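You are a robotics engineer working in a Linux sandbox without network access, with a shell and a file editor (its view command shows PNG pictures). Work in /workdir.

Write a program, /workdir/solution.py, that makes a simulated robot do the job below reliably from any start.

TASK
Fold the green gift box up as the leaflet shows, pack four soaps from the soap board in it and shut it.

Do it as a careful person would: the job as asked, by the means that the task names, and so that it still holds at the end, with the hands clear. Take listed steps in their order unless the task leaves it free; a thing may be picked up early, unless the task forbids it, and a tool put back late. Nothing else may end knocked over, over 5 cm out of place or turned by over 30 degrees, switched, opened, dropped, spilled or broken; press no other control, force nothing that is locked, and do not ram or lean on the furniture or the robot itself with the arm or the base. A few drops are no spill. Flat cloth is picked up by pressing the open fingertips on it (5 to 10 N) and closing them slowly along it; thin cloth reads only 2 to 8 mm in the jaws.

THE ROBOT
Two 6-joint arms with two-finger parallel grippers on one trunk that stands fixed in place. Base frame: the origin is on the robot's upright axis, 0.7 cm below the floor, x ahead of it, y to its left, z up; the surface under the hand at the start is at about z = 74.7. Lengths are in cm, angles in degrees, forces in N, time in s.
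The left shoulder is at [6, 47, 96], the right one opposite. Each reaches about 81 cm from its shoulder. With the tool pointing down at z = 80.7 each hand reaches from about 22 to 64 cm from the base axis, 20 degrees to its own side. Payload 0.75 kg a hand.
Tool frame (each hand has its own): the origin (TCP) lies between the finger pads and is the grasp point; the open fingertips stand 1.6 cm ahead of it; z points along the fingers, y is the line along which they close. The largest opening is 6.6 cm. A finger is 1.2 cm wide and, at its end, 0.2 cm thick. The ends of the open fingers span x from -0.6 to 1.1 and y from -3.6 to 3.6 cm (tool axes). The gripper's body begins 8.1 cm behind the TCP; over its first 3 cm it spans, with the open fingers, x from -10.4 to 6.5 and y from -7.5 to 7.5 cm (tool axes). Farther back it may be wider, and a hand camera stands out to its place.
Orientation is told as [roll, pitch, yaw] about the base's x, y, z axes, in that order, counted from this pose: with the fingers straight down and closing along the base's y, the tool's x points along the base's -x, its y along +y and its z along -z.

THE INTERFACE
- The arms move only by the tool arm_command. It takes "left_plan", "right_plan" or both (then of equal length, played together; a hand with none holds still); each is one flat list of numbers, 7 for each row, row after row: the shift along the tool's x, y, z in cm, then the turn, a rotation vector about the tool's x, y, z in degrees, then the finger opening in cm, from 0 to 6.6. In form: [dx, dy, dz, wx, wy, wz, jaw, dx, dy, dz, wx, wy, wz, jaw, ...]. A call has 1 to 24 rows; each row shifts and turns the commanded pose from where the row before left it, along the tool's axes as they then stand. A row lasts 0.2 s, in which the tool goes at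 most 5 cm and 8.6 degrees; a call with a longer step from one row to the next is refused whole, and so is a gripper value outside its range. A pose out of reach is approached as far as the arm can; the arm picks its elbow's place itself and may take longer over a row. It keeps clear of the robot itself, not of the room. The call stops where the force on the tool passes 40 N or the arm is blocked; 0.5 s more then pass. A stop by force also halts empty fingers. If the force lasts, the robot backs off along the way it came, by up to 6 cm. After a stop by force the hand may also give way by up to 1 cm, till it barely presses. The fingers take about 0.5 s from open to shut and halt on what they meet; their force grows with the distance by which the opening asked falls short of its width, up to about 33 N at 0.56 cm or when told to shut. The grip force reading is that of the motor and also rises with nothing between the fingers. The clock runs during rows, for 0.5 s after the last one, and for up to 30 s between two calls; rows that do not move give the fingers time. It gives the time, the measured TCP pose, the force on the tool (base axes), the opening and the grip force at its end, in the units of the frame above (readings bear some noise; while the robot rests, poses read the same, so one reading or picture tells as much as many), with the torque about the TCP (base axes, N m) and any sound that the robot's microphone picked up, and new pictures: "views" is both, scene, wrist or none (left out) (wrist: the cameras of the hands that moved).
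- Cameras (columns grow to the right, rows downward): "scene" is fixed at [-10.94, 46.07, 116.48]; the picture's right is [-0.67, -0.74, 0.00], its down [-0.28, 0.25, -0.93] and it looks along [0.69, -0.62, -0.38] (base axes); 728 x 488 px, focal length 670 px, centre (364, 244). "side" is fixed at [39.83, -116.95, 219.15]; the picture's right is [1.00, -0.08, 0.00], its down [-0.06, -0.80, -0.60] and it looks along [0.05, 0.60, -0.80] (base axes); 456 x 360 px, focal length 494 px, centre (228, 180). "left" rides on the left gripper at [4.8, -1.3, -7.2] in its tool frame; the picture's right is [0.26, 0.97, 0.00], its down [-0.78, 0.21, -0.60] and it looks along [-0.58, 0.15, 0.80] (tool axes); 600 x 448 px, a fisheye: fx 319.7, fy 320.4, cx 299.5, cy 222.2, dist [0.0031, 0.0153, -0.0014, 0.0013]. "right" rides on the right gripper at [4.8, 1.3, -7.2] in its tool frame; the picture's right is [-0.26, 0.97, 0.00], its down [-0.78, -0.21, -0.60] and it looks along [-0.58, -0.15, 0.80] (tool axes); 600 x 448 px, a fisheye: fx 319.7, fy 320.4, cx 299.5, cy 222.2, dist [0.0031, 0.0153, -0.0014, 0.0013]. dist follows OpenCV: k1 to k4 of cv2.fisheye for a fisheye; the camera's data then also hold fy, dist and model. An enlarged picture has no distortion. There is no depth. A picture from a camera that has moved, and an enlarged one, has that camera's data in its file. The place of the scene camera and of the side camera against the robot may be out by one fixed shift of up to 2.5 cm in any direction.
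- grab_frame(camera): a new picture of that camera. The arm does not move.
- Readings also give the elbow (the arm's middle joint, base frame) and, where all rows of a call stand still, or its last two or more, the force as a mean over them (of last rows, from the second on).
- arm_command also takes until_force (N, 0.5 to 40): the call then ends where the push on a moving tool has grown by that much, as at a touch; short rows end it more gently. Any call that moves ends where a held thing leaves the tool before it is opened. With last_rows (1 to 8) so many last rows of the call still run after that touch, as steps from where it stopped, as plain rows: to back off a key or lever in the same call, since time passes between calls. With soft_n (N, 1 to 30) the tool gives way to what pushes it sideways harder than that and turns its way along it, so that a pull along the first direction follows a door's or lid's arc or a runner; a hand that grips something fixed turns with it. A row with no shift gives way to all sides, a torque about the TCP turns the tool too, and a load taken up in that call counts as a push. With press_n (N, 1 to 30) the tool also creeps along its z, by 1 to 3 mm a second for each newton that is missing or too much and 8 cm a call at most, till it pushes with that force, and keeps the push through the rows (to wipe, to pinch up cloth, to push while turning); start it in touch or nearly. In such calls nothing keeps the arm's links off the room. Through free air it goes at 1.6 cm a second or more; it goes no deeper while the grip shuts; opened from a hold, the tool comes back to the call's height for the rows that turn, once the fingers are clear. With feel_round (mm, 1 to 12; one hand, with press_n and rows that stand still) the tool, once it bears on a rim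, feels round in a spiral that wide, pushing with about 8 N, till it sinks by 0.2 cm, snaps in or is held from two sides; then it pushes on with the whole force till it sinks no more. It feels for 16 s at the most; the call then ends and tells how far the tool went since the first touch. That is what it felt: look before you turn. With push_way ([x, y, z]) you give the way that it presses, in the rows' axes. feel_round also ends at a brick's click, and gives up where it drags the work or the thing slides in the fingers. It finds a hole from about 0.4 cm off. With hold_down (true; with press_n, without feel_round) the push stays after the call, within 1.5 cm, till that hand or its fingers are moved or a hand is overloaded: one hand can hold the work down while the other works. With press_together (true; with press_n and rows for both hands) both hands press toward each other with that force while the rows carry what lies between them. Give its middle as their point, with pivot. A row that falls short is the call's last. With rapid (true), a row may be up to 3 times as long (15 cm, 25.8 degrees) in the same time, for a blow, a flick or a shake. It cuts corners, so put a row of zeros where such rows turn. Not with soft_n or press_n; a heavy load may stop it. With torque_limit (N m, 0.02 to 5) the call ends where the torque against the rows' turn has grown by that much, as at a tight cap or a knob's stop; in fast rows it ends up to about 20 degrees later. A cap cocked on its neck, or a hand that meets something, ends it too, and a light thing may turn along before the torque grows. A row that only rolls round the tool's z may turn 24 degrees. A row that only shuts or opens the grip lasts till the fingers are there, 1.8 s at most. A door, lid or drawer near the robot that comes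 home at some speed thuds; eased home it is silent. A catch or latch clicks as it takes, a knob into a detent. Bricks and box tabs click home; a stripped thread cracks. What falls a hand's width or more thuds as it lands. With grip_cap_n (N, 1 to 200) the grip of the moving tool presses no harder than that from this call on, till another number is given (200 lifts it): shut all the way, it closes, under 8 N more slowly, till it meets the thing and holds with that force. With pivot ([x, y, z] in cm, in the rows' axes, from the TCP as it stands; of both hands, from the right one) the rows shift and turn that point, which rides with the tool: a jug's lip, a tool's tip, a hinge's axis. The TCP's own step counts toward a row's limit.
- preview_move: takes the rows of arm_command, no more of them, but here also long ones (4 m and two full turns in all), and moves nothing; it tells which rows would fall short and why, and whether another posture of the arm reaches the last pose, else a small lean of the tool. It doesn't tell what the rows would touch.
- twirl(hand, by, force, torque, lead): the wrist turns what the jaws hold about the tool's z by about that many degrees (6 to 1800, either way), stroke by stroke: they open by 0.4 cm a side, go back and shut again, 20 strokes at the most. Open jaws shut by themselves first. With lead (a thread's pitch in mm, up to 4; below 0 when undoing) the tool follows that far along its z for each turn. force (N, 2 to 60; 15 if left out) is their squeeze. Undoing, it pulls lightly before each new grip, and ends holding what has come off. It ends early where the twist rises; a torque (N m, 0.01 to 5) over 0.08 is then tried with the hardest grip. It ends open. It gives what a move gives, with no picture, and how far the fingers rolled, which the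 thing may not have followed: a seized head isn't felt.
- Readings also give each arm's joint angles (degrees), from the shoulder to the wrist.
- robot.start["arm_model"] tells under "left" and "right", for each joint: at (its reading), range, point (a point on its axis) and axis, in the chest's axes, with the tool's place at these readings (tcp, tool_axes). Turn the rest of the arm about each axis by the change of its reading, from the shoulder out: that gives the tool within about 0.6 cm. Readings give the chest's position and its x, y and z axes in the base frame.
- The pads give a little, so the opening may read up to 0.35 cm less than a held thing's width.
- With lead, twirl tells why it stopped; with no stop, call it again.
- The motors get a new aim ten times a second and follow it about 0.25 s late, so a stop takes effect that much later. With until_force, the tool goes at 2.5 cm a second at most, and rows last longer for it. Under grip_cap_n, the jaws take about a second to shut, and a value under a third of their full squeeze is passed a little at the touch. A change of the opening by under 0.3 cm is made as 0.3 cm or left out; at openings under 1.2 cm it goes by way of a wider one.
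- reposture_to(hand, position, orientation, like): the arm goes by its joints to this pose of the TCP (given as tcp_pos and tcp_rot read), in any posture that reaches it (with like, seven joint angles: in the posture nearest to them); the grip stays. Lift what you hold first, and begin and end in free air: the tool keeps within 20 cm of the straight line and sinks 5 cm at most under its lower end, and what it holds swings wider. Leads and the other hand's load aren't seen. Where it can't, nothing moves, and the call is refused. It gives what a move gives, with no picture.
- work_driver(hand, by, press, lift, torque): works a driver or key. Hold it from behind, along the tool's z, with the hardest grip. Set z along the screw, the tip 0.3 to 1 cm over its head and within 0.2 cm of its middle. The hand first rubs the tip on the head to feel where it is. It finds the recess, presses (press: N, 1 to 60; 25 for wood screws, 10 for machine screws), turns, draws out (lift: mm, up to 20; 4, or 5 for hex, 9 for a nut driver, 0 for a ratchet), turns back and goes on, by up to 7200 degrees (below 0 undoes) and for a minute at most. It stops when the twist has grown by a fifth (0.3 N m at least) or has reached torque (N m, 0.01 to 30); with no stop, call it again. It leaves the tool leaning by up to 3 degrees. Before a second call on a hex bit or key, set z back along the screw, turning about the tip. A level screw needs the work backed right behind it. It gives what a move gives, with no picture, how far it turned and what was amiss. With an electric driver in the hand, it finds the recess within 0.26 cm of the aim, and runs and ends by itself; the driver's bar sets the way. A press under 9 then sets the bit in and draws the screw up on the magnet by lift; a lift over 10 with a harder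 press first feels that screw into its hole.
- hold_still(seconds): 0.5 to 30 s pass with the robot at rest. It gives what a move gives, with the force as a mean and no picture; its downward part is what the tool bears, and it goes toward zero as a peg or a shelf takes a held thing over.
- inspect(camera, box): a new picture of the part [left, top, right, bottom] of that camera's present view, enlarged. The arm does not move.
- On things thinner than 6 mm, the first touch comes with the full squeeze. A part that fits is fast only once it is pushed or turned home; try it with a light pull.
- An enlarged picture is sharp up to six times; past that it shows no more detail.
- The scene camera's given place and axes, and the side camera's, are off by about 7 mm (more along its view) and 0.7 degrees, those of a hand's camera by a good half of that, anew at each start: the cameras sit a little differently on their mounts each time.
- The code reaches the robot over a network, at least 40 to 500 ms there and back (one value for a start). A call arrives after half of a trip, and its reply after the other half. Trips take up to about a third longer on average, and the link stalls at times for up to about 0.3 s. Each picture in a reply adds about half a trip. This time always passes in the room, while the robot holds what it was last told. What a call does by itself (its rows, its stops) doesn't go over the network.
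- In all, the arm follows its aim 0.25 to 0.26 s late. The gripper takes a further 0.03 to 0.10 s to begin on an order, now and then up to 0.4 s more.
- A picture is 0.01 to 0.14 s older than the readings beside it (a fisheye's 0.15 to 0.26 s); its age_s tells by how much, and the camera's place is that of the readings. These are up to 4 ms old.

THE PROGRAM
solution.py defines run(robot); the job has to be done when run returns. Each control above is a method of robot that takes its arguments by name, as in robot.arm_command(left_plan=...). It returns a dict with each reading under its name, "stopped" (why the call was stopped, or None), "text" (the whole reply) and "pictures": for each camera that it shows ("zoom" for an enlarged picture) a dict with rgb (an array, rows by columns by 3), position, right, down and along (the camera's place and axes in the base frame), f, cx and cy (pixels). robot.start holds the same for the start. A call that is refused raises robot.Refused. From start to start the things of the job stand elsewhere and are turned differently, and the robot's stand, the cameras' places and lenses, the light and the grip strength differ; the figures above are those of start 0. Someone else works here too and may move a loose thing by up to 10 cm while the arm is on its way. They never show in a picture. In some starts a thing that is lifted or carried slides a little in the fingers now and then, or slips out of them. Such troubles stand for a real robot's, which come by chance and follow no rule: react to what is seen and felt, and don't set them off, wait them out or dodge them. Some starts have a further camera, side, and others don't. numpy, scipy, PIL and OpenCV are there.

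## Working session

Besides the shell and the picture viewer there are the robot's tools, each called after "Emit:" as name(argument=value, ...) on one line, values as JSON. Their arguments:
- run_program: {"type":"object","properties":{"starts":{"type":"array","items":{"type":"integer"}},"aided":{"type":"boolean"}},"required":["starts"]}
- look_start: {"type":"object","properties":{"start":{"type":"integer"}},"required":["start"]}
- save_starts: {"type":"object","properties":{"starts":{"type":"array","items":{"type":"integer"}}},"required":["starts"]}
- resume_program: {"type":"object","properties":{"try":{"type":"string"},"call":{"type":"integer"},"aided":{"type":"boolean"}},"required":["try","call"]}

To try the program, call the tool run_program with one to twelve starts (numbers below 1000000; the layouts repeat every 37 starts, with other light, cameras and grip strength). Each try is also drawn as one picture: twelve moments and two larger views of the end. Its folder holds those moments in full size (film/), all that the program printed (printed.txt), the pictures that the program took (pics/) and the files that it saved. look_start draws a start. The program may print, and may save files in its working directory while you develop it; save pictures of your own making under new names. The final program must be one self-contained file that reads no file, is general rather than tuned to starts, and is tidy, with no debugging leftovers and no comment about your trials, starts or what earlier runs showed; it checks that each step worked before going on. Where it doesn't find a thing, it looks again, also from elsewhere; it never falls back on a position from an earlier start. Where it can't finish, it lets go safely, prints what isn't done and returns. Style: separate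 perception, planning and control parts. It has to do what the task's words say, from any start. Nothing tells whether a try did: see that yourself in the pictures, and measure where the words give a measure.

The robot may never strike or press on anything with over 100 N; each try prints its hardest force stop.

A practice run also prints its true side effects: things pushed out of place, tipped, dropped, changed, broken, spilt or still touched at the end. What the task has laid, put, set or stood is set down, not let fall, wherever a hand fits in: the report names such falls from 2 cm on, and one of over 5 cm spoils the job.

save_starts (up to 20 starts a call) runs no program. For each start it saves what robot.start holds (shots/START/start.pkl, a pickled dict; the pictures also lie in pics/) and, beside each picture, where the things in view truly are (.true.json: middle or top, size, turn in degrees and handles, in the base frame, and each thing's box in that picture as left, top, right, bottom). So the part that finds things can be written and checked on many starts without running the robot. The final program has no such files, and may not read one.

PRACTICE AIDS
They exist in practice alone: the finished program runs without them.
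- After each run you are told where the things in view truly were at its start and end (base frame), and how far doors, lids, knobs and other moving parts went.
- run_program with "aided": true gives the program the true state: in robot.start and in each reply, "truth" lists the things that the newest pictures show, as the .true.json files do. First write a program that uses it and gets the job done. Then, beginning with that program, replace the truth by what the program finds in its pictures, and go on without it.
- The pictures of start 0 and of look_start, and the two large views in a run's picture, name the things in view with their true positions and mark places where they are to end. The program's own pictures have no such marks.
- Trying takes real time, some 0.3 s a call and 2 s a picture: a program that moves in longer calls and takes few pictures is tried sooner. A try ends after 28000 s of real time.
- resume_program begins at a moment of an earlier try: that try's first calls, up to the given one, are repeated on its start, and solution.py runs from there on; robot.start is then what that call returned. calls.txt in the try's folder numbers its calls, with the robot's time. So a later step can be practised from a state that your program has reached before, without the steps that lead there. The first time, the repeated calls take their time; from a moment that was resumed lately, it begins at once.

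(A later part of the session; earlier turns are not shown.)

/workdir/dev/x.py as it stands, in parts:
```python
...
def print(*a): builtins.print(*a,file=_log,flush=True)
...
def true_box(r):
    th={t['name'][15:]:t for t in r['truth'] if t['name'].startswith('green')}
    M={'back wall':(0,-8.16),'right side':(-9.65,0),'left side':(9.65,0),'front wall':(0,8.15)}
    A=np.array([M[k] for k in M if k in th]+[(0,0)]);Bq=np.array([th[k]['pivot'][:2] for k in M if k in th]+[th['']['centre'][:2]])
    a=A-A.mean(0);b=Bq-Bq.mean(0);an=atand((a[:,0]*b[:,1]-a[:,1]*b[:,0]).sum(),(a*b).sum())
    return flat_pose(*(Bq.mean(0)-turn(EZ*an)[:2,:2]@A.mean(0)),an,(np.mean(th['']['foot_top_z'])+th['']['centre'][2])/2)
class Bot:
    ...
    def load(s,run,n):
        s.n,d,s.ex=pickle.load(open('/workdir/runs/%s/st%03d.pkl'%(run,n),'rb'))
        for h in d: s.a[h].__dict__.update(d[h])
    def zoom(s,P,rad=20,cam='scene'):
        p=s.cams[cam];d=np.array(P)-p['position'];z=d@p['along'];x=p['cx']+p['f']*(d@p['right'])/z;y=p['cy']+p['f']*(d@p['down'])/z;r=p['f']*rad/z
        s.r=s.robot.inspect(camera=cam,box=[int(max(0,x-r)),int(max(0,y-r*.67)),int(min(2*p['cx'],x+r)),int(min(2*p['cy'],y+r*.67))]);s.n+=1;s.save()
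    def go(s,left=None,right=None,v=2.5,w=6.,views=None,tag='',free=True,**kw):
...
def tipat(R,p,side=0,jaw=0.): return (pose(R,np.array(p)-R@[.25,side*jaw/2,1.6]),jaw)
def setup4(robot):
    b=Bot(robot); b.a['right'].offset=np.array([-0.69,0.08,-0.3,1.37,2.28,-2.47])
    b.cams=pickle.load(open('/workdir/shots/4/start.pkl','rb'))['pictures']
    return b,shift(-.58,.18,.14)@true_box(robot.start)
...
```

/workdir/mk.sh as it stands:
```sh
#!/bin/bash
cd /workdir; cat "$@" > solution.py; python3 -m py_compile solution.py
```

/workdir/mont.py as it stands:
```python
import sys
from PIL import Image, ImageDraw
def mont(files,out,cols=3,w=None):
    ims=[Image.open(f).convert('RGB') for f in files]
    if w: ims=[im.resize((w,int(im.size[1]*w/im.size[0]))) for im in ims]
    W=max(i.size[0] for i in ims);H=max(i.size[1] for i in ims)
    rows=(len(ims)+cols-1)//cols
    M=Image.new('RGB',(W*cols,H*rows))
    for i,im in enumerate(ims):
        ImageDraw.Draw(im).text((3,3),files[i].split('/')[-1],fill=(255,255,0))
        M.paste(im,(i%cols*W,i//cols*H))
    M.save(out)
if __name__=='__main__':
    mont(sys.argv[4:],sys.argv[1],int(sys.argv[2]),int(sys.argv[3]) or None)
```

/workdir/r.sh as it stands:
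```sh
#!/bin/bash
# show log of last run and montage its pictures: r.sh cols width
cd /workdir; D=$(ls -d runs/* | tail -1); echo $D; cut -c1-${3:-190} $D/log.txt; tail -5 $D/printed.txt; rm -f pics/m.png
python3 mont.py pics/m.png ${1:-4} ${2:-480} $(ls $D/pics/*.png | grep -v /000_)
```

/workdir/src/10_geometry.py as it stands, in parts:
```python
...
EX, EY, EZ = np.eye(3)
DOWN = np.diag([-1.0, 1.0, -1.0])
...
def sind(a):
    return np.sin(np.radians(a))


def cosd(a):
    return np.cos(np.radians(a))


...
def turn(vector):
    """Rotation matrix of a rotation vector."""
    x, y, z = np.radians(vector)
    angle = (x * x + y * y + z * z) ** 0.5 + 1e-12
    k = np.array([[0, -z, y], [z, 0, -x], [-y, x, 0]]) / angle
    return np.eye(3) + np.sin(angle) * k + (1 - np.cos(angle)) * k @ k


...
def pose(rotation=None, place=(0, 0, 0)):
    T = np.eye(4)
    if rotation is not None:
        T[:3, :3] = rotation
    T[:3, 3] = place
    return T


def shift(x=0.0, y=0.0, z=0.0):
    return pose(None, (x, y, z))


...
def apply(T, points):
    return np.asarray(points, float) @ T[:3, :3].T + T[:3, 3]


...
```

```bash
cd /workdir && ./r.sh 4 400
```

```text
runs/017_start4
98 REL r e [-0.08 -0.    0.64] er [ 0.8 -0.   0.1] F [ 0.  0. -5.] gap 6.6 0.0 box[41.7, -17.4, 74.9] 0.0 t0 rs=49
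99 REL r e [-0.21 -0.04  0.19] er [ 0.8  0.3 -0.1] F [ 0.  0. -3.] gap 6.6 0.0 box[41.7, -17.4, 74.9] 0.0 t0 rs=49
100  r e [-0.5   0.15 -0.26] er [0.1 0.3 1. ] F [1. 1. 2.] gap 6.6 0.0 box[41.7, -17.4, 74.9] 0.0 t0 rs=49
101  r e [0.18 0.39 0.19] er [ 0.8  0.  -0.3] F [-2. -4.  2.] gap 6.6 0.1 box[41.7, -17.4, 74.9] 0.0 t0 rs=49
102  r e [0.61 0.59 0.4 ] er [ 1.1 -0.4  0.1] F [ 0. -4. 11.] gap 0.2 33.5 box[42.6, -17.3, 74.9] -1.0 t0 rs=67
103 HOLD r e [0.36 0.45 0.49] er [ 1.2 -0.5  0.5] F [-1. -3.  9.] gap 0.2 33.4 box[42.1, -17.4, 74.9] 0.0 t0 rs=87
box[42.1, -17.4, 74.9] 0.0 t0 rs=88
106 back r e [-0.11  0.49  0.5 ] er [ 1.3 -0.   0.2] F [3. 4. 2.] gap 0.17 32.6 box[41.7, -17.3, 74.9] 0.0 t0 rs=79
107 REL r e [-0.29  0.24  0.11] er [0.3 0.5 0.4] F [-0. -0. -5.] gap 6.6 0.1 box[41.9, -17.4, 74.9] 0.0 t0 rs=49
box[41.9, -17.4, 74.9] 0.0 t0 rs=49
109  r e [-0.27  0.05 -0.1 ] er [0.7 0.4 0. ] F [ 4.  5. -3.] gap 6.6 0.0 box[41.9, -17.4, 74.9] 0.0 t0 rs=49
110  r e [0.1  0.1  0.11] er [-0.   0.1 -0.4] F [-4. -4.  3.] gap 6.6 0.0 box[41.9, -17.4, 74.9] 0.0 t0 rs=49
111  r e [0.65 0.39 0.39] er [ 0.8 -0.7 -0.1] F [-1. -4. 13.] gap 0.2 32.8 box[42.8, -17.3, 74.9] -1.0 t0 rs=67
112 HOLD r e [0.25 0.35 0.42] er [1.2 0.1 0.3] F [-2. -4.  8.] gap 0.2 32.9 box[41.9, -17.2, 74.9] 0.0 t0 rs=113
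114 back r e [-0.14  0.46  0.48] er [ 1.1 -0.2  0.4] F [2. 6. 2.] gap 0.17 33.0 box[41.8, -17.1, 74.9] -1.0 t0 rs=79
115 REL r e [-0.21  0.07  0.14] er [0.1 0.2 0.2] F [ 1. -0. -5.] gap 6.6 0.2 box[41.8, -17.1, 74.9] -1.0 t0 rs=60
box[41.8, -17.1, 74.9] -1.0 t0 rs=60
117  r e [-0.19  0.02  0.01] er [0.6 0.3 0.2] F [ 3.  5. -3.] gap 6.6 0.1 box[41.8, -17.1, 74.9] -1.0 t0 rs=60
118  r e [ 0.22 -0.11 -0.15] er [-0.2 -0.  -0.4] F [-2. -4.  3.] gap 6.6 0.1 box[41.8, -17.1, 74.9] -1.0 t0 rs=60
119  r e [ 0.3   0.02 -0.2 ] er [ 0.3 -0.  -0.3] F [-2. -4.  3.] gap 0.17 32.9 box[42.1, -17.2, 74.9] -1.0 t0 rs=69
120 HOLD r e [0.02 0.35 0.06] er [ 1.2  0.5 -0.2] F [-8. -4.  3.] gap 0.2 32.9 box[41.9, -16.7, 75.0] -1.0 t1 rs=134
122 back r e [-0.09  0.17 -0.06] er [ 0.3  0.5 -0.5] F [ 5.  5. -3.] gap 0.17 33.2 box[41.7, -17.1, 75.0] -1.0 t0 rs=80
123 REL r e [-0.12  0.07  0.09] er [-0.1  0.1  0.3] F [ 0.  0. -5.] gap 6.6 0.0 box[41.7, -17.1, 74.9] -1.0 t0 rs=72
box[41.7, -17.1, 74.9] -1.0 t0 rs=72
125  r e [-0.17  0.   -0.09] er [ 0.2 -0.  -0. ] F [ 4.  6. -2.] gap 6.6 0.0 box[41.7, -17.1, 74.9] -1.0 t0 rs=72
126  r e [ 0.05  0.02 -0.05] er [-0.2 -0.1 -0.3] F [-2. -4.  3.] gap 6.6 0.1 box[41.7, -17.1, 74.9] -1.0 t0 rs=72
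127  r e [ 0.15  0.04 -0.16] er [-0.  -0.  -0.3] F [-3. -2.  1.] gap 0.17 32.9 box[41.8, -17.1, 74.9] -1.0 t0 rs=72
128 HOLD r e [0.71 0.75 1.65] er [ 1.5 -1.1 -0.8] F [-13.  -7.  20.] gap 0.25 33.6 box[42.6, -16.4, 75.7] -2.0 t5 bw=1 ls=4 rbe=-7 rfe=-7 rs=138
130 back r e [-0.05  0.12 -0.03] er [ 0.3  0.1 -0.2] F [ 3.  5. -4.] gap 0.17 32.9 box[41.6, -17.1, 75.0] -1.0 t1 bw=-1 ls=1 rbe=-1 rfe=-1 rs=79
131 REL r e [-0.17  0.08  0.13] er [-0.1  0.1  0.4] F [ 1. -1. -5.] gap 6.6 0.1 box[41.6, -17.1, 74.9] -1.0 t0 ls=1 rbe=-1 rfe=-1 rs=79
box[41.6, -17.1, 74.9] -1.0 t0 ls=1 rbe=-1 rfe=-1 rs=79
```

```bash
cd /workdir
cat > dev/e.py <<'EOF'
def run(robot):
    b,B=setup4(robot); b.load('017_start4',131)
    a=b.a['right']
    box=lambda:shift(-.58,.18,.14)@true_box(b.r)
    B=box()
    def P(B,t,j,r=2.5,dz=0): return (shift(0,0,dz)@B@shift(-9.65,0,0)@pose(turn(EY*(t-90)))@pose(turn(EZ*90)@DOWN,[0,0,r+1.6]),j)
    b.go(right=P(B,79,6.6,1.5));b.go(right=P(B,79,0,1.5),free=False)
    for dz in (1,2,4,7,10): b.go(right=P(B,79,0,1.5,dz),tag='lift%d'%dz)
    b.zoom(apply(B,[0,-5,3]),30)
    b.go(right=P(B,79,0,1.5));b.go(right=[P(B,79,6,1.5),P(B,79,6,8)])
    # poke side
    B=box();R0=turn(EZ*90)@DOWN
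    W=lambda p,R=R0,j=0:(B@tipat(R,p)[0],j)
    b.go(right=[W([-12,0,8]),W([-12,0,4.5])])
    for u in (-10.5,-9.5,-8.5,-7.5,-6.5): b.go(right=W([u,0,4.5]),tag='poke%.1f'%u)
    b.go(right=[W([-10,0,4.5]),W([-10,0,9])])
    B=box()
    b.go(right=[W([-12,-12.5,9]),W([-12,-12.5,3])])
    for t in (0,15,30,45,60,80,100): b.go(right=W([-10.3+4.5*sind(t),-7.8-4.5*cosd(t),3],turn(EZ*t)@R0),tag='ear%d'%t)
    b.zoom(apply(B,[0,-5,3]),30)
    b.go(right=(shift(0,0,8)@a.goal,0))
EOF
./mk.sh src/10* src/50* dev/x.py dev/e.py
```

```text
(no output)
```

Emit:
resume_program(try="017_start4", call=131, aided=true)

```text
start 4: the program ran to its end; ended at 361 s after 27 calls; force stops 0; side effects: none; picture: runs/018_start4/film.png
truly, at the start (base frame, cm): green gift box middle [42.7, -7.5, 74.9], turned 177.0 degrees; soap middle [38.5, 33.1, 76.6], turned -148.0 degrees; green gift box inside top [42.7, -7.6, 75.1], turned 177.0 degrees; soap middle [47.3, 20.7, 76.6], turned -147.0 degrees; soap middle [42.3, 26.4, 76.6], turned -144.0 degrees; soap middle [33.5, 38.8, 76.6], turned -143.0 degrees; green gift box right front ear middle [30.9, 4.0, 74.9], turned to -0.0 degrees (shut 90.0, open 0.0); green gift box right side middle [30.3, -6.8, 74.9], turned to 0.0 degrees (shut 90.0, open 0.0); green gift box front wall middle [43.3, 3.4, 74.9], turned to -0.0 degrees (shut 90.0, open 0.0); green gift box wall top middle [43.5, 6.5, 74.9], turned to -0.0 degrees (shut 90.0, open 0.0); green gift box inner wall middle [43.7, 9.6, 74.9], turned to -0.0 degrees (shut 90.0, open 0.0); green gift box right back ear middle [29.7, -17.5, 74.9], turned to 0.0 degrees (shut 90.0, open 0.0); green gift box back wall middle [42.0, -18.4, 74.9], turned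 to -0.0 degrees (shut 90.0, open 0.0); green gift box left front ear middle [55.7, 2.5, 74.9], turned to -0.0 degrees (shut 90.0, open 0.0); green gift box left side middle [55.1, -8.2, 74.9], turned to 0.0 degrees (shut 90.0, open 0.0); soap board middle [40.4, 29.7, 75.2], turned -145.0 degrees
truly, at the end (base frame, cm): green gift box middle [51.3, -13.5, 74.9], turned 176.0 degrees; soap middle [39.1, 34.2, 76.6], turned -143.0 degrees; green gift box inside top [51.3, -13.7, 75.1], turned 176.0 degrees; soap middle [48.8, 22.6, 76.6], turned -142.0 degrees; soap middle [43.4, 27.9, 76.6], turned -139.0 degrees; soap middle [33.5, 39.5, 76.6], turned -137.0 degrees; green gift box right back ear middle [40.4, -23.4, 77.6], turned to 1.5 degrees (shut 90.0, open 0.0); green gift box right side middle [41.2, -12.7, 77.6], turned to 79.2 degrees (shut 90.0, open 0.0); green gift box right lid wing middle [38.3, -34.2, 74.9], turned to 0.7 degrees (shut 90.0, open 0.0); green gift box back wall middle [50.5, -24.4, 74.9], turned to 0.0 degrees (shut 90.0, open 0.0); green gift box lid middle [49.7, -34.8, 74.9], turned to 0.0 degrees (shut 90.0, open 0.0); green gift box right front ear middle [42.0, -2.0, 77.6], turned to -1.1 degrees (shut 90.0, open 0.0); green gift box lid flap middle [48.9, -44.7, 74.9], turned to 0.0 degrees (shut 90.0, open 0.0); green gift box left back ear middle [62.8, -25.2, 75.0], turned to 0.6 degrees (shut 90.0, open 0.0); green gift box front wall middle [52.2, -2.6, 74.9], turned to -0.0 degrees (shut 90.0, open 0.0); green gift box left lid wing middle [60.9, -36.0, 75.0], turned to 0.9 degrees (shut 90.0, open 0.0)
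truly, parts that move: green gift box right front ear turns from 90 (shut) to 0 (open) degrees: -0 at the start, -7.5 to 0.1 on the way, -1.1 at the end; green gift box right side turns from 90 (shut) to 0 (open) degrees: 0 at the start, 0 to 138.4 on the way, 79.2 at the end; green gift box front wall turns from 90 (shut) to 0 (open) degrees: -0 at the start, -0 to 0.9 on the way, -0 at the end; green gift box wall top turns from 90 (shut) to 0 (open) degrees: -0 at the start, -0 to -0 on the way, -0 at the end; green gift box inner wall turns from 90 (shut) to 0 (open) degrees: -0 at the start, -0 to 0.1 on the way, 0.1 at the end; green gift box right back ear turns from 90 (shut) to 0 (open) degrees: 0 at the start, -7.5 to 4.3 on the way, 1.5 at the end; green gift box back wall turns from 90 (shut) to 0 (open) degrees: -0 at the start, -1 to 1.5 on the way, 0 at the end; green gift box left front ear turns from 90 (shut) to 0 (open) degrees: -0 at the start, -0 to 0.8 on the way, 0.8 at the end
```

```bash
cd /workdir && ./r.sh 2 600
```

```text
runs/018_start4
132  r e [-0.06 -0.16 -0.22] er [-0.2  0.4 -0.3] F [0. 2. 2.] gap 6.6 0.0 box[41.6, -17.1, 74.9] -1.0 t0 ls=1 rbe=-1 rfe=-1 rs=79
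133  r e [ 0.05 -0.2  -0.29] er [-0.1  0.3 -0.1] F [-0.  0.  4.] gap 0.17 33.0 box[41.6, -17.1, 74.9] -1.0 t0 ls=1 rbe=-1 rfe=-1 rs=79
134 lift1 r e [ 0.08 -0.44 -0.1 ] er [-0.7  0.3 -0.6] F [ 0. -1. -5.] gap 0.17 33.0 box[41.6, -17.5, 75.6] -2.0 t3 ls=1 rbe=-1 rfe=-1 rs=76
135 lift2 r e [ 0.15 -0.08  0.12] er [-0.1  0.3 -0.3] F [-1. -1. -5.] gap 0.17 33.0 box[41.7, -17.0, 76.4] -2.0 t5 ls=1 rbe=-1 rfe=-1 rs=73
136 lift4 r e [ 0.21 -0.06  0.05] er [ 0.1 -0.  -0.4] F [ 0. -0. -5.] gap 0.17 33.2 box[41.7, -17.0, 77.6] -2.0 t10 ls=1 rbe=-1 rfe=-1 rs=69
137 lift7 r e [ 0.12 -0.13 -0.01] er [ 0.2  0.  -0.3] F [ 1.  0. -6.] gap 0.17 32.7 box[41.2, -17.0, 79.3] -2.0 t17 ls=1 rbe=-1 rfe=-1 rs=62
138 lift10 r e [ 0.07 -0.05 -0.17] er [ 0.3  0.3 -0.3] F [ 0.  1. -6.] gap 0.17 32.6 box[40.8, -16.9, 81.1] -1.0 t24 bw=-1 ls=1 rbe=-1 rfe=-1 rs=55
140  r e [ 0.02 -0.26 -0.28] er [-0.  -0.2 -0.4] F [-1. -0.  6.] gap 0.17 33.0 box[41.6, -17.2, 74.9] -2.0 t0 ls=1 rbe=-1 rfe=-1 rs=78
141  r e [-0.14  0.25  0.14] er [-0.2 -0.1  0.5] F [ 0.  0. -5.] gap 5.97 0.1 box[41.7, -17.3, 74.9] -2.0 t0 ls=1 rbe=-1 rfe=-1 rs=78
142  r e [-0.01  0.07 -0.21] er [0.1 0.3 0.3] F [-0.  1.  3.] gap 0.0 25.6 box[41.7, -17.3, 74.9] -2.0 t0 ls=1 rbe=-1 rfe=-1 rs=78
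143 poke-10.5 r e [-0.05  0.09 -0.15] er [-0.   0.6  0.3] F [-4. -4.  2.] gap 0.0 26.3 box[42.3, -17.3, 74.9] -2.0 t0 ls=1 rbe=-1 rfe=-1 rs=80
144 poke-9.5 r e [-0.03  0.11 -0.01] er [-0.   0.5  0.2] F [-4. -5.  2.] gap 0.0 25.1 box[43.0, -17.3, 74.9] -3.0 t0 ls=1 rbe=-1 rfe=-1 rs=83
145 poke-8.5 r e [-0.06  0.1   0.04] er [ 0.   0.4 -0.2] F [-5. -5.  3.] gap 0.0 25.2 box[43.5, -17.4, 74.9] -3.0 t0 ls=1 rbe=-1 rfe=-1 rs=87
146 poke-7.5 r e [-0.05  0.2  -0.05] er [ 0.   0.3 -0.1] F [-5. -4.  2.] gap 0.0 26.0 box[44.1, -17.4, 74.9] -3.0 t0 ls=1 rbe=-1 rfe=-1 rs=93
147 poke-6.5 r e [-0.1   0.08 -0.03] er [ 0.   0.4 -0.1] F [-4. -3.  3.] gap 0.0 25.6 box[44.9, -17.5, 74.9] -4.0 t0 ls=1 rbe=-1 rfe=-1 rs=93
148  r e [-0.05  0.02  0.04] er [ 0.5 -0.1  0. ] F [ 0. -0. -4.] gap 0.0 25.8 box[45.0, -17.5, 74.9] -4.0 t0 ls=1 rbe=-1 rfe=-1 rs=79
149  r e [-0.04  0.13 -0.1 ] er [ 0.7 -0.3  0. ] F [1. 2. 2.] gap 0.0 25.4 box[45.0, -17.5, 74.9] -4.0 t0 rbe=-1 rfe=-1 rs=79
150 ear0 r e [-0.07  0.22  0.04] er [ 0.5 -0.1  0.1] F [-4. -3.  2.] gap 0.0 25.2 box[45.9, -17.3, 74.9] -2.0 t0 rbe=3 rfe=-1 rs=79
151 ear15 r e [0.02 0.13 0.1 ] er [ 0.2  0.1 -0.2] F [-5. -2.  3.] gap 0.0 25.5 box[46.8, -17.0, 74.9] -1.0 t0 rbe=2 rfe=-1 rs=79
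152 ear30 r e [0.11 0.11 0.06] er [ 0.2 -0.1 -0.4] F [-5. -3.  2.] gap 0.0 25.4 box[47.9, -16.4, 74.9] -1.0 t0 rbe=4 rfe=-1 rs=79
153 ear45 r e [-0.02 -0.06  0.06] er [ 0.1 -0.  -0.1] F [-5. -4.  4.] gap 0.0 25.3 box[49.0, -15.6, 74.9] -2.0 t0 rbe=4 rfe=-1 rs=79
154 ear60 r e [-0.2   0.14  0.03] er [ 0.  -0.1  0.3] F [-4. -3.  3.] gap 0.0 25.5 box[50.0, -14.6, 74.9] -3.0 t0 rbe=2 rfe=-1 rs=79
155 ear80 r e [-0.07  0.29 -0.05] er [-0.   0.   0.5] F [-6. -4.  2.] gap 0.0 25.4 box[51.2, -13.5, 74.9] -4.0 t0 rbe=2 rfe=-1 rs=79
156 ear100 r e [-0.07  0.11 -0.05] er [0.1 0.1 0.2] F [-4. -4.  1.] gap 0.0 25.8 box[51.3, -13.5, 74.9] -4.0 t0 rbe=1 rfe=-1 rs=79
158  r e [-0.13  0.15  0.23] er [ 0.4 -0.2  0.4] F [ 0. -0. -4.] gap 0.0 25.8 box[51.3, -13.5, 74.9] -4.0 t0 rbe=1 rfe=-1 rs=79
```

```bash
cd /workdir
cat dev/cal1.py dev/cal4.py; sed -n '/^def run/,$p' runs/005_start4/solution.py; cat rect0.py top0.py
```

```text
import sys,glob,pickle
src=open('/workdir/dev/lib0.py').read().split('import pickle,builtins')[0]; exec(src)
from scipy.optimize import least_squares
from scipy.ndimage import map_coordinates
HALF=np.array([(0,19.6),(3.8,19.6),(3.8,19.9),(6.95,19.9),(6.95,19.6),(9.05,19.6),(9.3,13.7),(13.9,13.7),(14.95,11.9),(14.95,7.9),(15.15,7.9),(15.15,-7.9),(14.95,-7.9),(14.95,-11.9),(13.9,-13.7),(9.3,-13.7),(9.3,-14.2),(10.6,-14.9),(11.7,-16.1),(12.8,-17.8),(13.7,-19.4),(13.7,-26.4),(9.1,-28.4),(9.1,-29),(8.5,-29),(7.4,-33.7),(0,-33.7)])
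def outline(H): return np.vstack([H[1:-1],H[-2:0:-1]*[-1,1]])
def camT(p): 
    R=np.array([p['right'],p['down'],p['along']]).T
    return pose(Rot.from_matrix(R).as_matrix(),p['position'])
def pix(p,C):
    x,y,z=C[...,0],C[...,1],C[...,2]
    r=np.hypot(x,y)+1e-9; th=np.arctan2(r,z); k=p['dist']; td=th*(1+k[0]*th**2+k[1]*th**4+k[2]*th**6+k[3]*th**8)
    return np.stack([p['cx']+p['f']*td*x/r,p['cy']+p['fy']*td*y/r],-1)
def ap(T,P): return P@T[:3,:3].T+T[:3,3]
O=outline(HALF); SI=[];ST=[]
for i in range(len(O)):
    L=np.linalg.norm(O[(i+1)%len(O)]-O[i])
    if L>1:
        for t in np.linspace(.35/L,1-.35/L,int(L/.5)): SI.append(i);ST.append(t)
SI=np.array(SI);ST=np.array(ST)[:,None]
def samples(H):
    O=outline(H);A=O[SI];Bq=O[(SI+1)%len(O)];d=Bq-A;d/=np.linalg.norm(d,axis=1)[:,None]
    return A*(1-ST)+Bq*ST,np.c_[-d[:,1],d[:,0]],d
def match(p,T,H,rng):
    P,N,D=samples(H); c=inv(T)[:3,3]
    z=np.where(((c[:2]-P)*N).sum(1)>0,-.15,.15)
    P3=np.c_[P,z]; a=pix(p,ap(T,P3)); t=pix(p,ap(T,P3+np.c_[D,0*z]*.05))-a; t/=np.linalg.norm(t,axis=1)[:,None]
    n=np.c_[-t[:,1],t[:,0]]; n*=np.sign(((pix(p,ap(T,P3+np.c_[N,0*z]*.05))-a)*n).sum(1))[:,None]
    im=cv2.GaussianBlur(p['rgb'].astype('f4'),(0,0),.8)
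    g=(im[...,1]-im[...,0])/(im[...,1]+im[...,0]+10); v=im.max(2)
    s=np.arange(-rng-4,rng+4.1,.5); Q=a[:,None]+n[:,None]*s[None,:,None]
    f=lambda I:map_coordinates(I,[Q[...,1],Q[...,0]],order=1,cval=0)
    G=f(g);V=f(v);Rr=f(im[...,0])
    ok=(G[:,:-16]>.12)&(G[:,16:]<.08)&(V[:,16:]>90)&(V[:,:-16]>50)
    gr=(Rr[:,9:-7]-Rr[:,7:-9])*ok
    k=(gr*(1-.3*np.abs(s[8:-8])/rng)).argmax(1); i=np.arange(len(k)); good=(gr[i,k]>8)&(k>0)&(k<gr.shape[1]-1)
    k=np.clip(k,1,gr.shape[1]-2); y0,y1,y2=gr[i,k-1],gr[i,k],gr[i,k+1]
    off=s[8:-8][k]+.5*np.clip(.5*(y0-y2)/(y0-2*y1+y2-1e-6),-.5,.5)
    return good,z,a+n*off[:,None],n
def dT(x): return pose(rv(x[3:]),x[:3])
def fit(p,T,H,rs=(50,35,20,10,5,3)):
    for rng in rs:
        good,z,q,n=match(p,T,H,rng);P3=np.c_[samples(H)[0],z][good]
        o=least_squares(lambda x:np.r_[((pix(p,ap(dT(x)@T,P3))-q[good])*n[good]).sum(1),x*[1,1,1,.2,.2,.2]*rng/10],np.zeros(6),loss='cauchy',f_scale=rng/4)
        T=dT(o.x)@T
    return T,good.sum(),np.sqrt(np.median(o.fun**2))
def truebox(r):
    th={t['name'][15:]:t for t in r['truth']}
    M={'inner wall':(0,17.05),'back wall':(0,-10.93),'right side':(-12.42,0),'left side':(12.42,0),'right front ear':(-12.4,10.76),'right back ear':(-12.4,-10.76),'left front ear':(12.4,10.76),'left back ear':(12.4,-10.76),'':(0,0),'front wall':(0,10.92)}
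    A=np.array([M[k] for k in M if k in th]);Bq=np.array([th[k]['centre'][:2] for k in M if k in th])
    th['']=[t for t in r['truth'] if t['name']=='green gift box'][0]
    Bq=np.array([th[k]['centre'][:2] for k in M if k in th])
    a=A-A.mean(0);b=Bq-Bq.mean(0);an=np.degrees(np.arctan2((a[:,0]*b[:,1]-a[:,1]*b[:,0]).sum(),(a*b).sum()))
    return pose(Rz(an),[*(Bq.mean(0)-Rz(an)[:2,:2]@A.mean(0)),(np.mean(th['']['foot_top_z'])+th['']['centre'][2])/2])
if __name__=='__main__':
    data=[]
    for d in sys.argv[1:]:
        rs=[pickle.load(open(f,'rb')) for f in sorted(glob.glob(d+'/s*.pkl'))]
        B=truebox(rs[0])
        for r in rs:
            p=r['pictures']['right'];T,n,e=fit(p,inv(camT(p))@B,HALF)
            data.append(dict(d=d,r=r,p=p,T=T,B=B,n=n,e=e))
    H=HALF.copy()
    for it in range(5):
        use=[x for x in data if x['n']>70 and x['e']<1]
        ms=[match(x['p'],x['T'],H,4) for x in use]
        def res(h):
            P=samples(HALF+h.reshape(-1,2))[0]
            return np.concatenate([((pix(x['p'],ap(x['T'],np.c_[P,z][g]))-q[g])*n[g]).sum(1) for x,(g,z,q,n) in zip(use,ms)]+[h*5])
        H=HALF+least_squares(res,(H-HALF).ravel(),loss='soft_l1').x.reshape(-1,2)
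        for x in data: x['T'],x['n'],x['e']=fit(x['p'],x['T'],H,(6,3))
    print(H.round(2).tolist())
    for x in data:
        C=x['B']@inv(x['T']); M=read_pose(x['r'],'right'); Tt=C@inv(inv(M)@camT(x['p']))
        x['C']=C
    for x in data[::3]:
        C=x['C']; M=read_pose(x['r'],'right'); Tt=C@inv(inv(M)@camT(x['p']))
        print(x['n'],round(x['e'],2),'tcp err',Tt[:3,3]-M[:3,3],'rot',logr(Tt[:3,:3]@M[:3,:3].T),'tool',logr(M[:3,:3].T@Tt[:3,:3]))
    pickle.dump(data,open('/workdir/dev/cal1.pkl','wb'))
import pickle,sys
exec(open('/workdir/src/10_geometry.py').read());exec(open('/workdir/src/50_arm.py').read())
from scipy.optimize import least_squares
np.set_printoptions(precision=2,suppress=True,linewidth=200)
data=pickle.load(open('/workdir/dev/cal1.pkl','rb'))
for d in sorted(set(x['d'] for x in data)):
    D=[x for x in data if x['d']==d];a=Arm(D[0]['r'],'right');D=[x for x in D if x['n']>90 and x['e']<.2];Q=[];M=[]
    for x in D:
        a.read(x['r']);Q.append(a.joints);p=x['p'];M.append(inverse(a.reading)@pose(np.array([p['right'],p['down'],p['along']]).T,p['position']))
        assert abs(a.kin.solve(a.reading,a.joints)-a.joints).max()<3,(a.kin.solve(a.reading),a.joints)
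    M=np.mean(M,0)
    def res(w):
        o=[]
        for q,x in zip(Q,D):
            C=a.kin.forward(q+w[:6])@M@pose(turn(w[9:12]),w[6:9]);o.append(np.r_[C[:3,3]-x['C'][:3,3]+w[12:],turn_vector(C[:3,:3]@x['C'][:3,:3].T)*.3])
        return np.r_[np.ravel(o),w*.05/np.r_[.5,.5,.5,2,2,2,[.3]*6,[.05]*3]]
    o=least_squares(res,np.zeros(15),loss='soft_l1',f_scale=.1);print(d,o.x.round(2).tolist(),o.fun[:-15].reshape(-1,6).std(0))
    if d.endswith('4'): print(o.fun[:-15].reshape(-1,6).T[:2])
def run(robot):
    b=Bot(robot); B=true_box(robot.start)
    rng=np.random.default_rng(1)
    keep(robot.start,'s00')
    for i in range(1,31):
        while True:
            p=(B@[rng.uniform(-10,6),rng.uniform(-25,10),rng.uniform(9,20),1])[:3]
            R=rv([*rng.uniform(-25,25,2),0])@Rz(rng.uniform(-60,140))@Ry(15)@DOWN
            w=p-20*R[:,2]
            if 28<np.linalg.norm((w-[6,-47,96])[:2]) and np.linalg.norm(w-[6,-47,96])<58 and w[0]<B[0,3]+10 and p[0]>28: break
        r=b.go(right=(pose(R,p),6.6))
        r=b.go(right=(pose(R,p),6.6),views='wrist')
        keep(r,'s%02d'%i)
import json,pickle,numpy as np,cv2,sys
def proj(p,P):
    d=P-np.array(p['position']); x=d@np.array(p['right']);y=d@np.array(p['down']);z=d@np.array(p['along'])
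    if p.get('model')=='fisheye':
        r=np.hypot(x,y); th=np.arctan2(r,z); k=p['dist']; td=th*(1+k[0]*th**2+k[1]*th**4+k[2]*th**6+k[3]*th**8)
        return p['cx']+p['f']*td*x/r,p['cy']+p['fy']*td*y/r
    return p['cx']+p['f']*x/z,p['cy']+p['f']*y/z
out=[]
for s,cam in ((8,'scene'),(2,'scene'),(32,'side')):
    d=pickle.load(open(f'shots/{s}/start.pkl','rb'))
    b=[t for t in json.load(open(f'shots/{s}/pics/000_{cam}.true.json'))['things'] if t['name']=='green gift box'][0]
    a=np.radians(b['yaw']+180);c=b['centre']
    S=18
    U,V=np.meshgrid(np.arange(-18*S,18*S)/S,-np.arange(-24*S,38*S)/S)
    P=np.stack([c[0]+U*np.cos(a)-V*np.sin(a),c[1]+U*np.sin(a)+V*np.cos(a),0*U+c[2]+.12],-1)
    x,y=proj(d['pictures'][cam],P)
    out.append(cv2.remap(d['pictures'][cam]['rgb'],x.astype('f4'),y.astype('f4'),cv2.INTER_CUBIC))
cv2.imwrite('pics/m.png',np.hstack(out)[...,::-1])
import json,pickle,numpy as np,cv2,sys
from rect0 import proj
out=[]
S=2.6
for s in range(37):
    d=pickle.load(open(f'shots/{s}/start.pkl','rb'))
    b=[t for t in json.load(open(f'shots/{s}/pics/000_side.true.json'))['things'] if t['name']=='green gift box'][0]
    c=b['centre']
    Y,X=np.meshgrid(60-np.arange(int(135*S))/S,95-np.arange(int(95*S))/S)
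    P=np.stack([X,Y,0*X+c[2]],-1)
    x,y=proj(d['pictures']['side'],P)
    im=cv2.remap(d['pictures']['side']['rgb'],x.astype('f4'),y.astype('f4'),cv2.INTER_CUBIC)
    for sy in (47,-47):
        cv2.circle(im,(int((60-sy)*S),int(89*S)),int(59*S),(255,0,0),1)
    cv2.putText(im,str(s),(5,20),0,.7,(255,255,0),2)
    out.append(im)
while len(out)%6: out.append(0*out[0])
cv2.imwrite('pics/m.png',np.vstack([np.hstack(out[i:i+6]) for i in range(0,len(out),6)])[...,::-1])
```

```bash
cd /workdir && timeout 200 python3 top0.py && cp pics/m.png pics/layouts.png
```

```text
(no output)
```

View /workdir/pics/layouts.png

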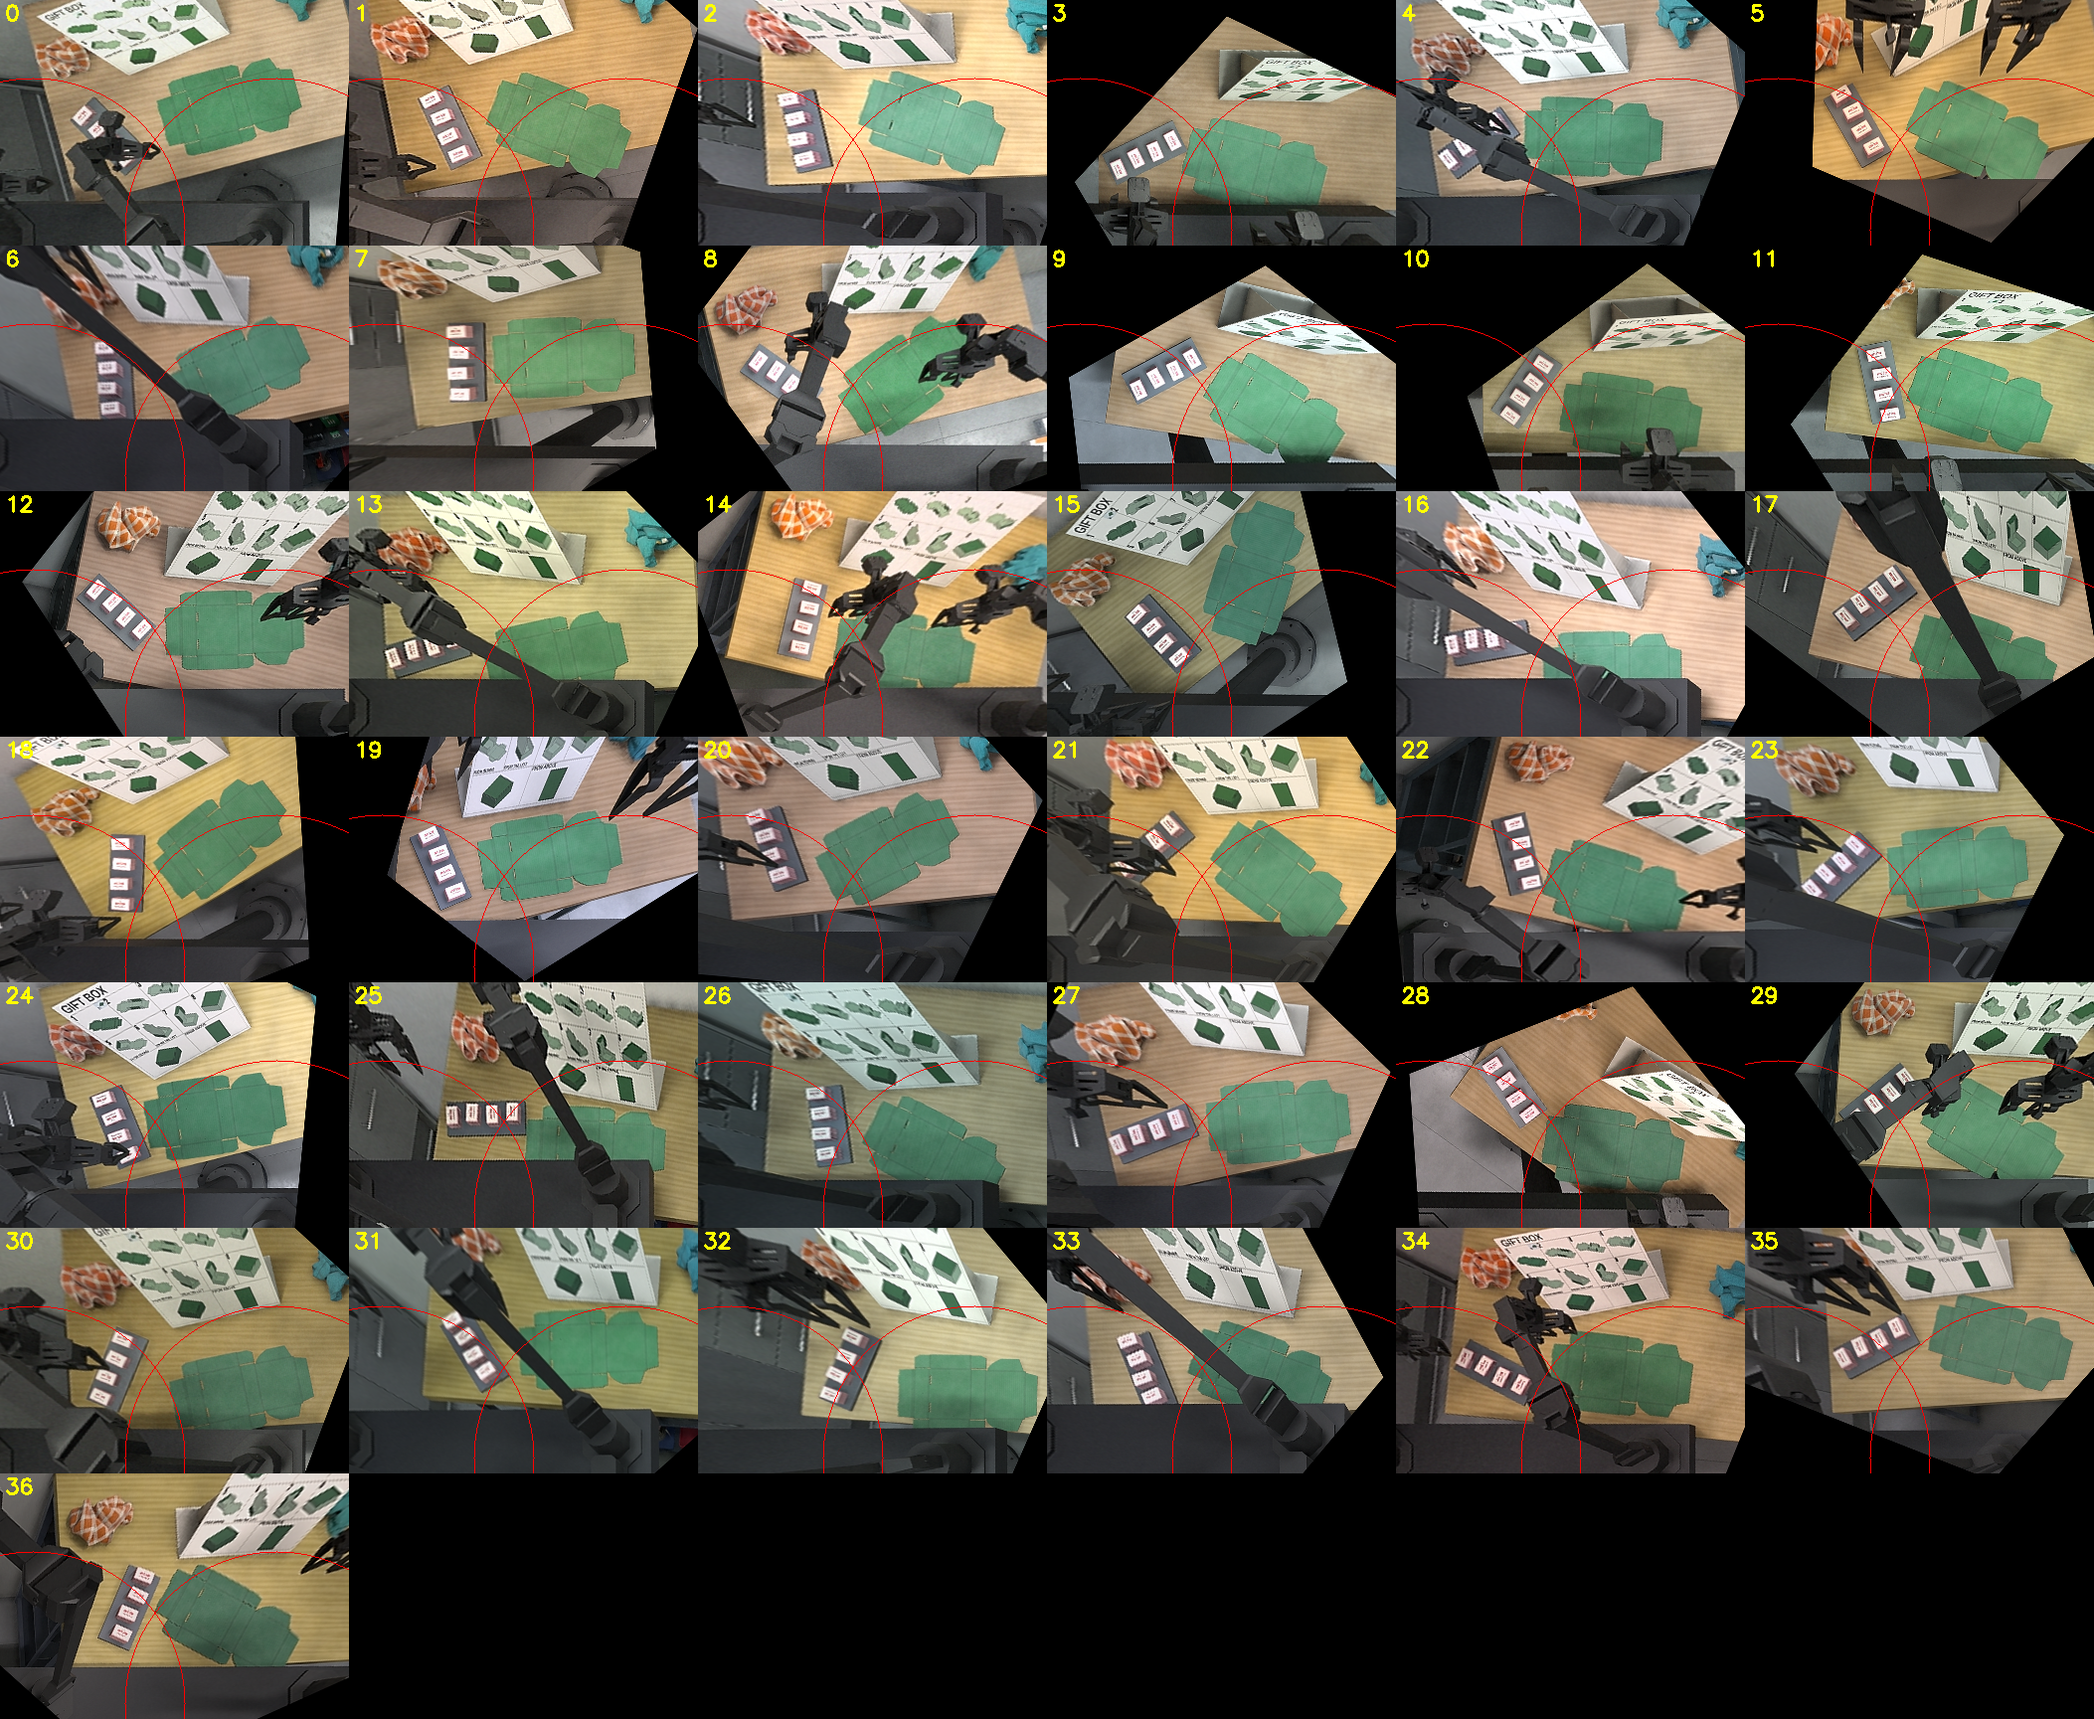

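```bash
cd /workdir
python3 - <<'EOF'
import pickle,json,numpy as np
for s in range(0,40,6):
    d=pickle.load(open(f'shots/{s}/start.pkl','rb'))
    print(s,{k:(p['rgb'].shape[:2],round(p['f']),p['cx'],p.get('model'),p.get('dist')) for k,p in d['pictures'].items()})
print([k for k in d['pictures']['left']],list(d))
for t in json.load(open('shots/0/pics/000_scene.true.json'))['things'][:5]: print(t)
print(set((k,p.get('model')) for s in range(40) for k,p in pickle.load(open(f'shots/{s}/start.pkl','rb'))['pictures'].items()))
EOF
python3 mont.py pics/m.png 3 600 runs/005_start4/pics/00[246]_right.png
```

```text
0 {'scene': ((488, 728), 670, 364.0, None, None), 'right': ((448, 600), 320, 299.5, 'fisheye', array([ 0.0031,  0.0153, -0.0014,  0.0013])), 'left': ((448, 600), 320, 299.5, 'fisheye', array([ 0.0031,  0.0153, -0.0014,  0.0013])), 'side': ((360, 456), 494, 228.0, None, None)}
6 {'scene': ((488, 728), 666, 364.0, None, None), 'right': ((448, 600), 320, 299.5, 'fisheye', array([ 0.0031,  0.0153, -0.0014,  0.0013])), 'left': ((448, 600), 320, 299.5, 'fisheye', array([ 0.0031,  0.0153, -0.0014,  0.0013])), 'side': ((360, 456), 494, 228.0, None, None)}
12 {'scene': ((488, 728), 583, 364.0, None, None), 'right': ((448, 600), 320, 299.5, 'fisheye', array([ 0.0031,  0.0153, -0.0014,  0.0013])), 'left': ((448, 600), 320, 299.5, 'fisheye', array([ 0.0031,  0.0153, -0.0014,  0.0013])), 'side': ((360, 456), 494, 228.0, None, None)}
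18 {'scene': ((488, 728), 613, 364.0, None, None), 'right': ((448, 600), 320, 299.5, 'fisheye', array([ 0.0031,  0.0153, -0.0014,  0.0013])), 'left': ((448, 600), 320, 299.5, 'fisheye', array([ 0.0031,  0.0153, -0.0014,  0.0013])), 'side': ((360, 456), 494, 228.0, None, None)}
24 {'scene': ((488, 728), 670, 364.0, None, None), 'right': ((448, 600), 320, 299.5, 'fisheye', array([ 0.0031,  0.0153, -0.0014,  0.0013])), 'left': ((448, 600), 320, 299.5, 'fisheye', array([ 0.0031,  0.0153, -0.0014,  0.0013])), 'side': ((360, 456), 335, 228.0, None, None)}
30 {'scene': ((488, 728), 593, 364.0, None, None), 'right': ((448, 600), 320, 299.5, 'fisheye', array([ 0.0031,  0.0153, -0.0014,  0.0013])), 'left': ((448, 600), 320, 299.5, 'fisheye', array([ 0.0031,  0.0153, -0.0014,  0.0013])), 'side': ((360, 456), 330, 228.0, None, None)}
36 {'scene': ((488, 728), 670, 364.0, None, None), 'right': ((448, 600), 320, 299.5, 'fisheye', array([ 0.0031,  0.0153, -0.0014,  0.0013])), 'left': ((448, 600), 320, 299.5, 'fisheye', array([ 0.0031,  0.0153, -0.0014,  0.0013])), 'side': ((360, 456), 379, 228.0, None, None)}
['position', 'right', 'down', 'along', 'f', 'cx', 'cy', 'fy', 'dist', 'model', 'age_s', 'rgb'] ['stopped', 'text', 'clock', 'left_tcp_pos', 'left_tcp_rot', 'left_wrist_force', 'left_moment', 'left_finger_gap', 'left_finger_force', 'left_joint angles', 'left_elbow', 'right_tcp_pos', 'right_tcp_rot', 'right_wrist_force', 'right_moment', 'right_finger_gap', 'right_finger_force', 'right_joint angles', 'right_elbow', 'chest position', 'chest axes', 'pictures', 'arm_model']
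{'name': 'green gift box', 'centre': [52.2, -22.2, 74.9], 'size': [19.3, 16.3, 0.3], 'yaw': -165.0, 'tilt': 0, 'foot_top_z': [74.7, 75.0], 'box': [339, 237, 506, 306]}
{'name': 'soap', 'centre': [45.3, 19.5, 76.5], 'size': [6.8, 4.4, 2.0], 'yaw': 131.0, 'tilt': 0, 'foot_top_z': [75.5, 77.5], 'box': [162, 356, 225, 411]}
{'name': 'green gift box inside', 'top': [52.2, -22.3, 75.0], 'size': [16.6, 12.6], 'yaw': -165.0}
{'name': 'soap', 'centre': [39.3, 14.8, 76.5], 'size': [6.8, 4.4, 2.0], 'yaw': 135.0, 'tilt': 0, 'foot_top_z': [75.5, 77.5], 'box': [238, 364, 293, 418]}
{'name': 'soap', 'centre': [50.1, 25.4, 76.5], 'size': [6.8, 4.4, 2.0], 'yaw': 136.0, 'tilt': 0, 'foot_top_z': [75.5, 77.5], 'box': [84, 358, 151, 411]}
{('side', None), ('right', 'fisheye'), ('left', 'fisheye'), ('scene', None)}
```

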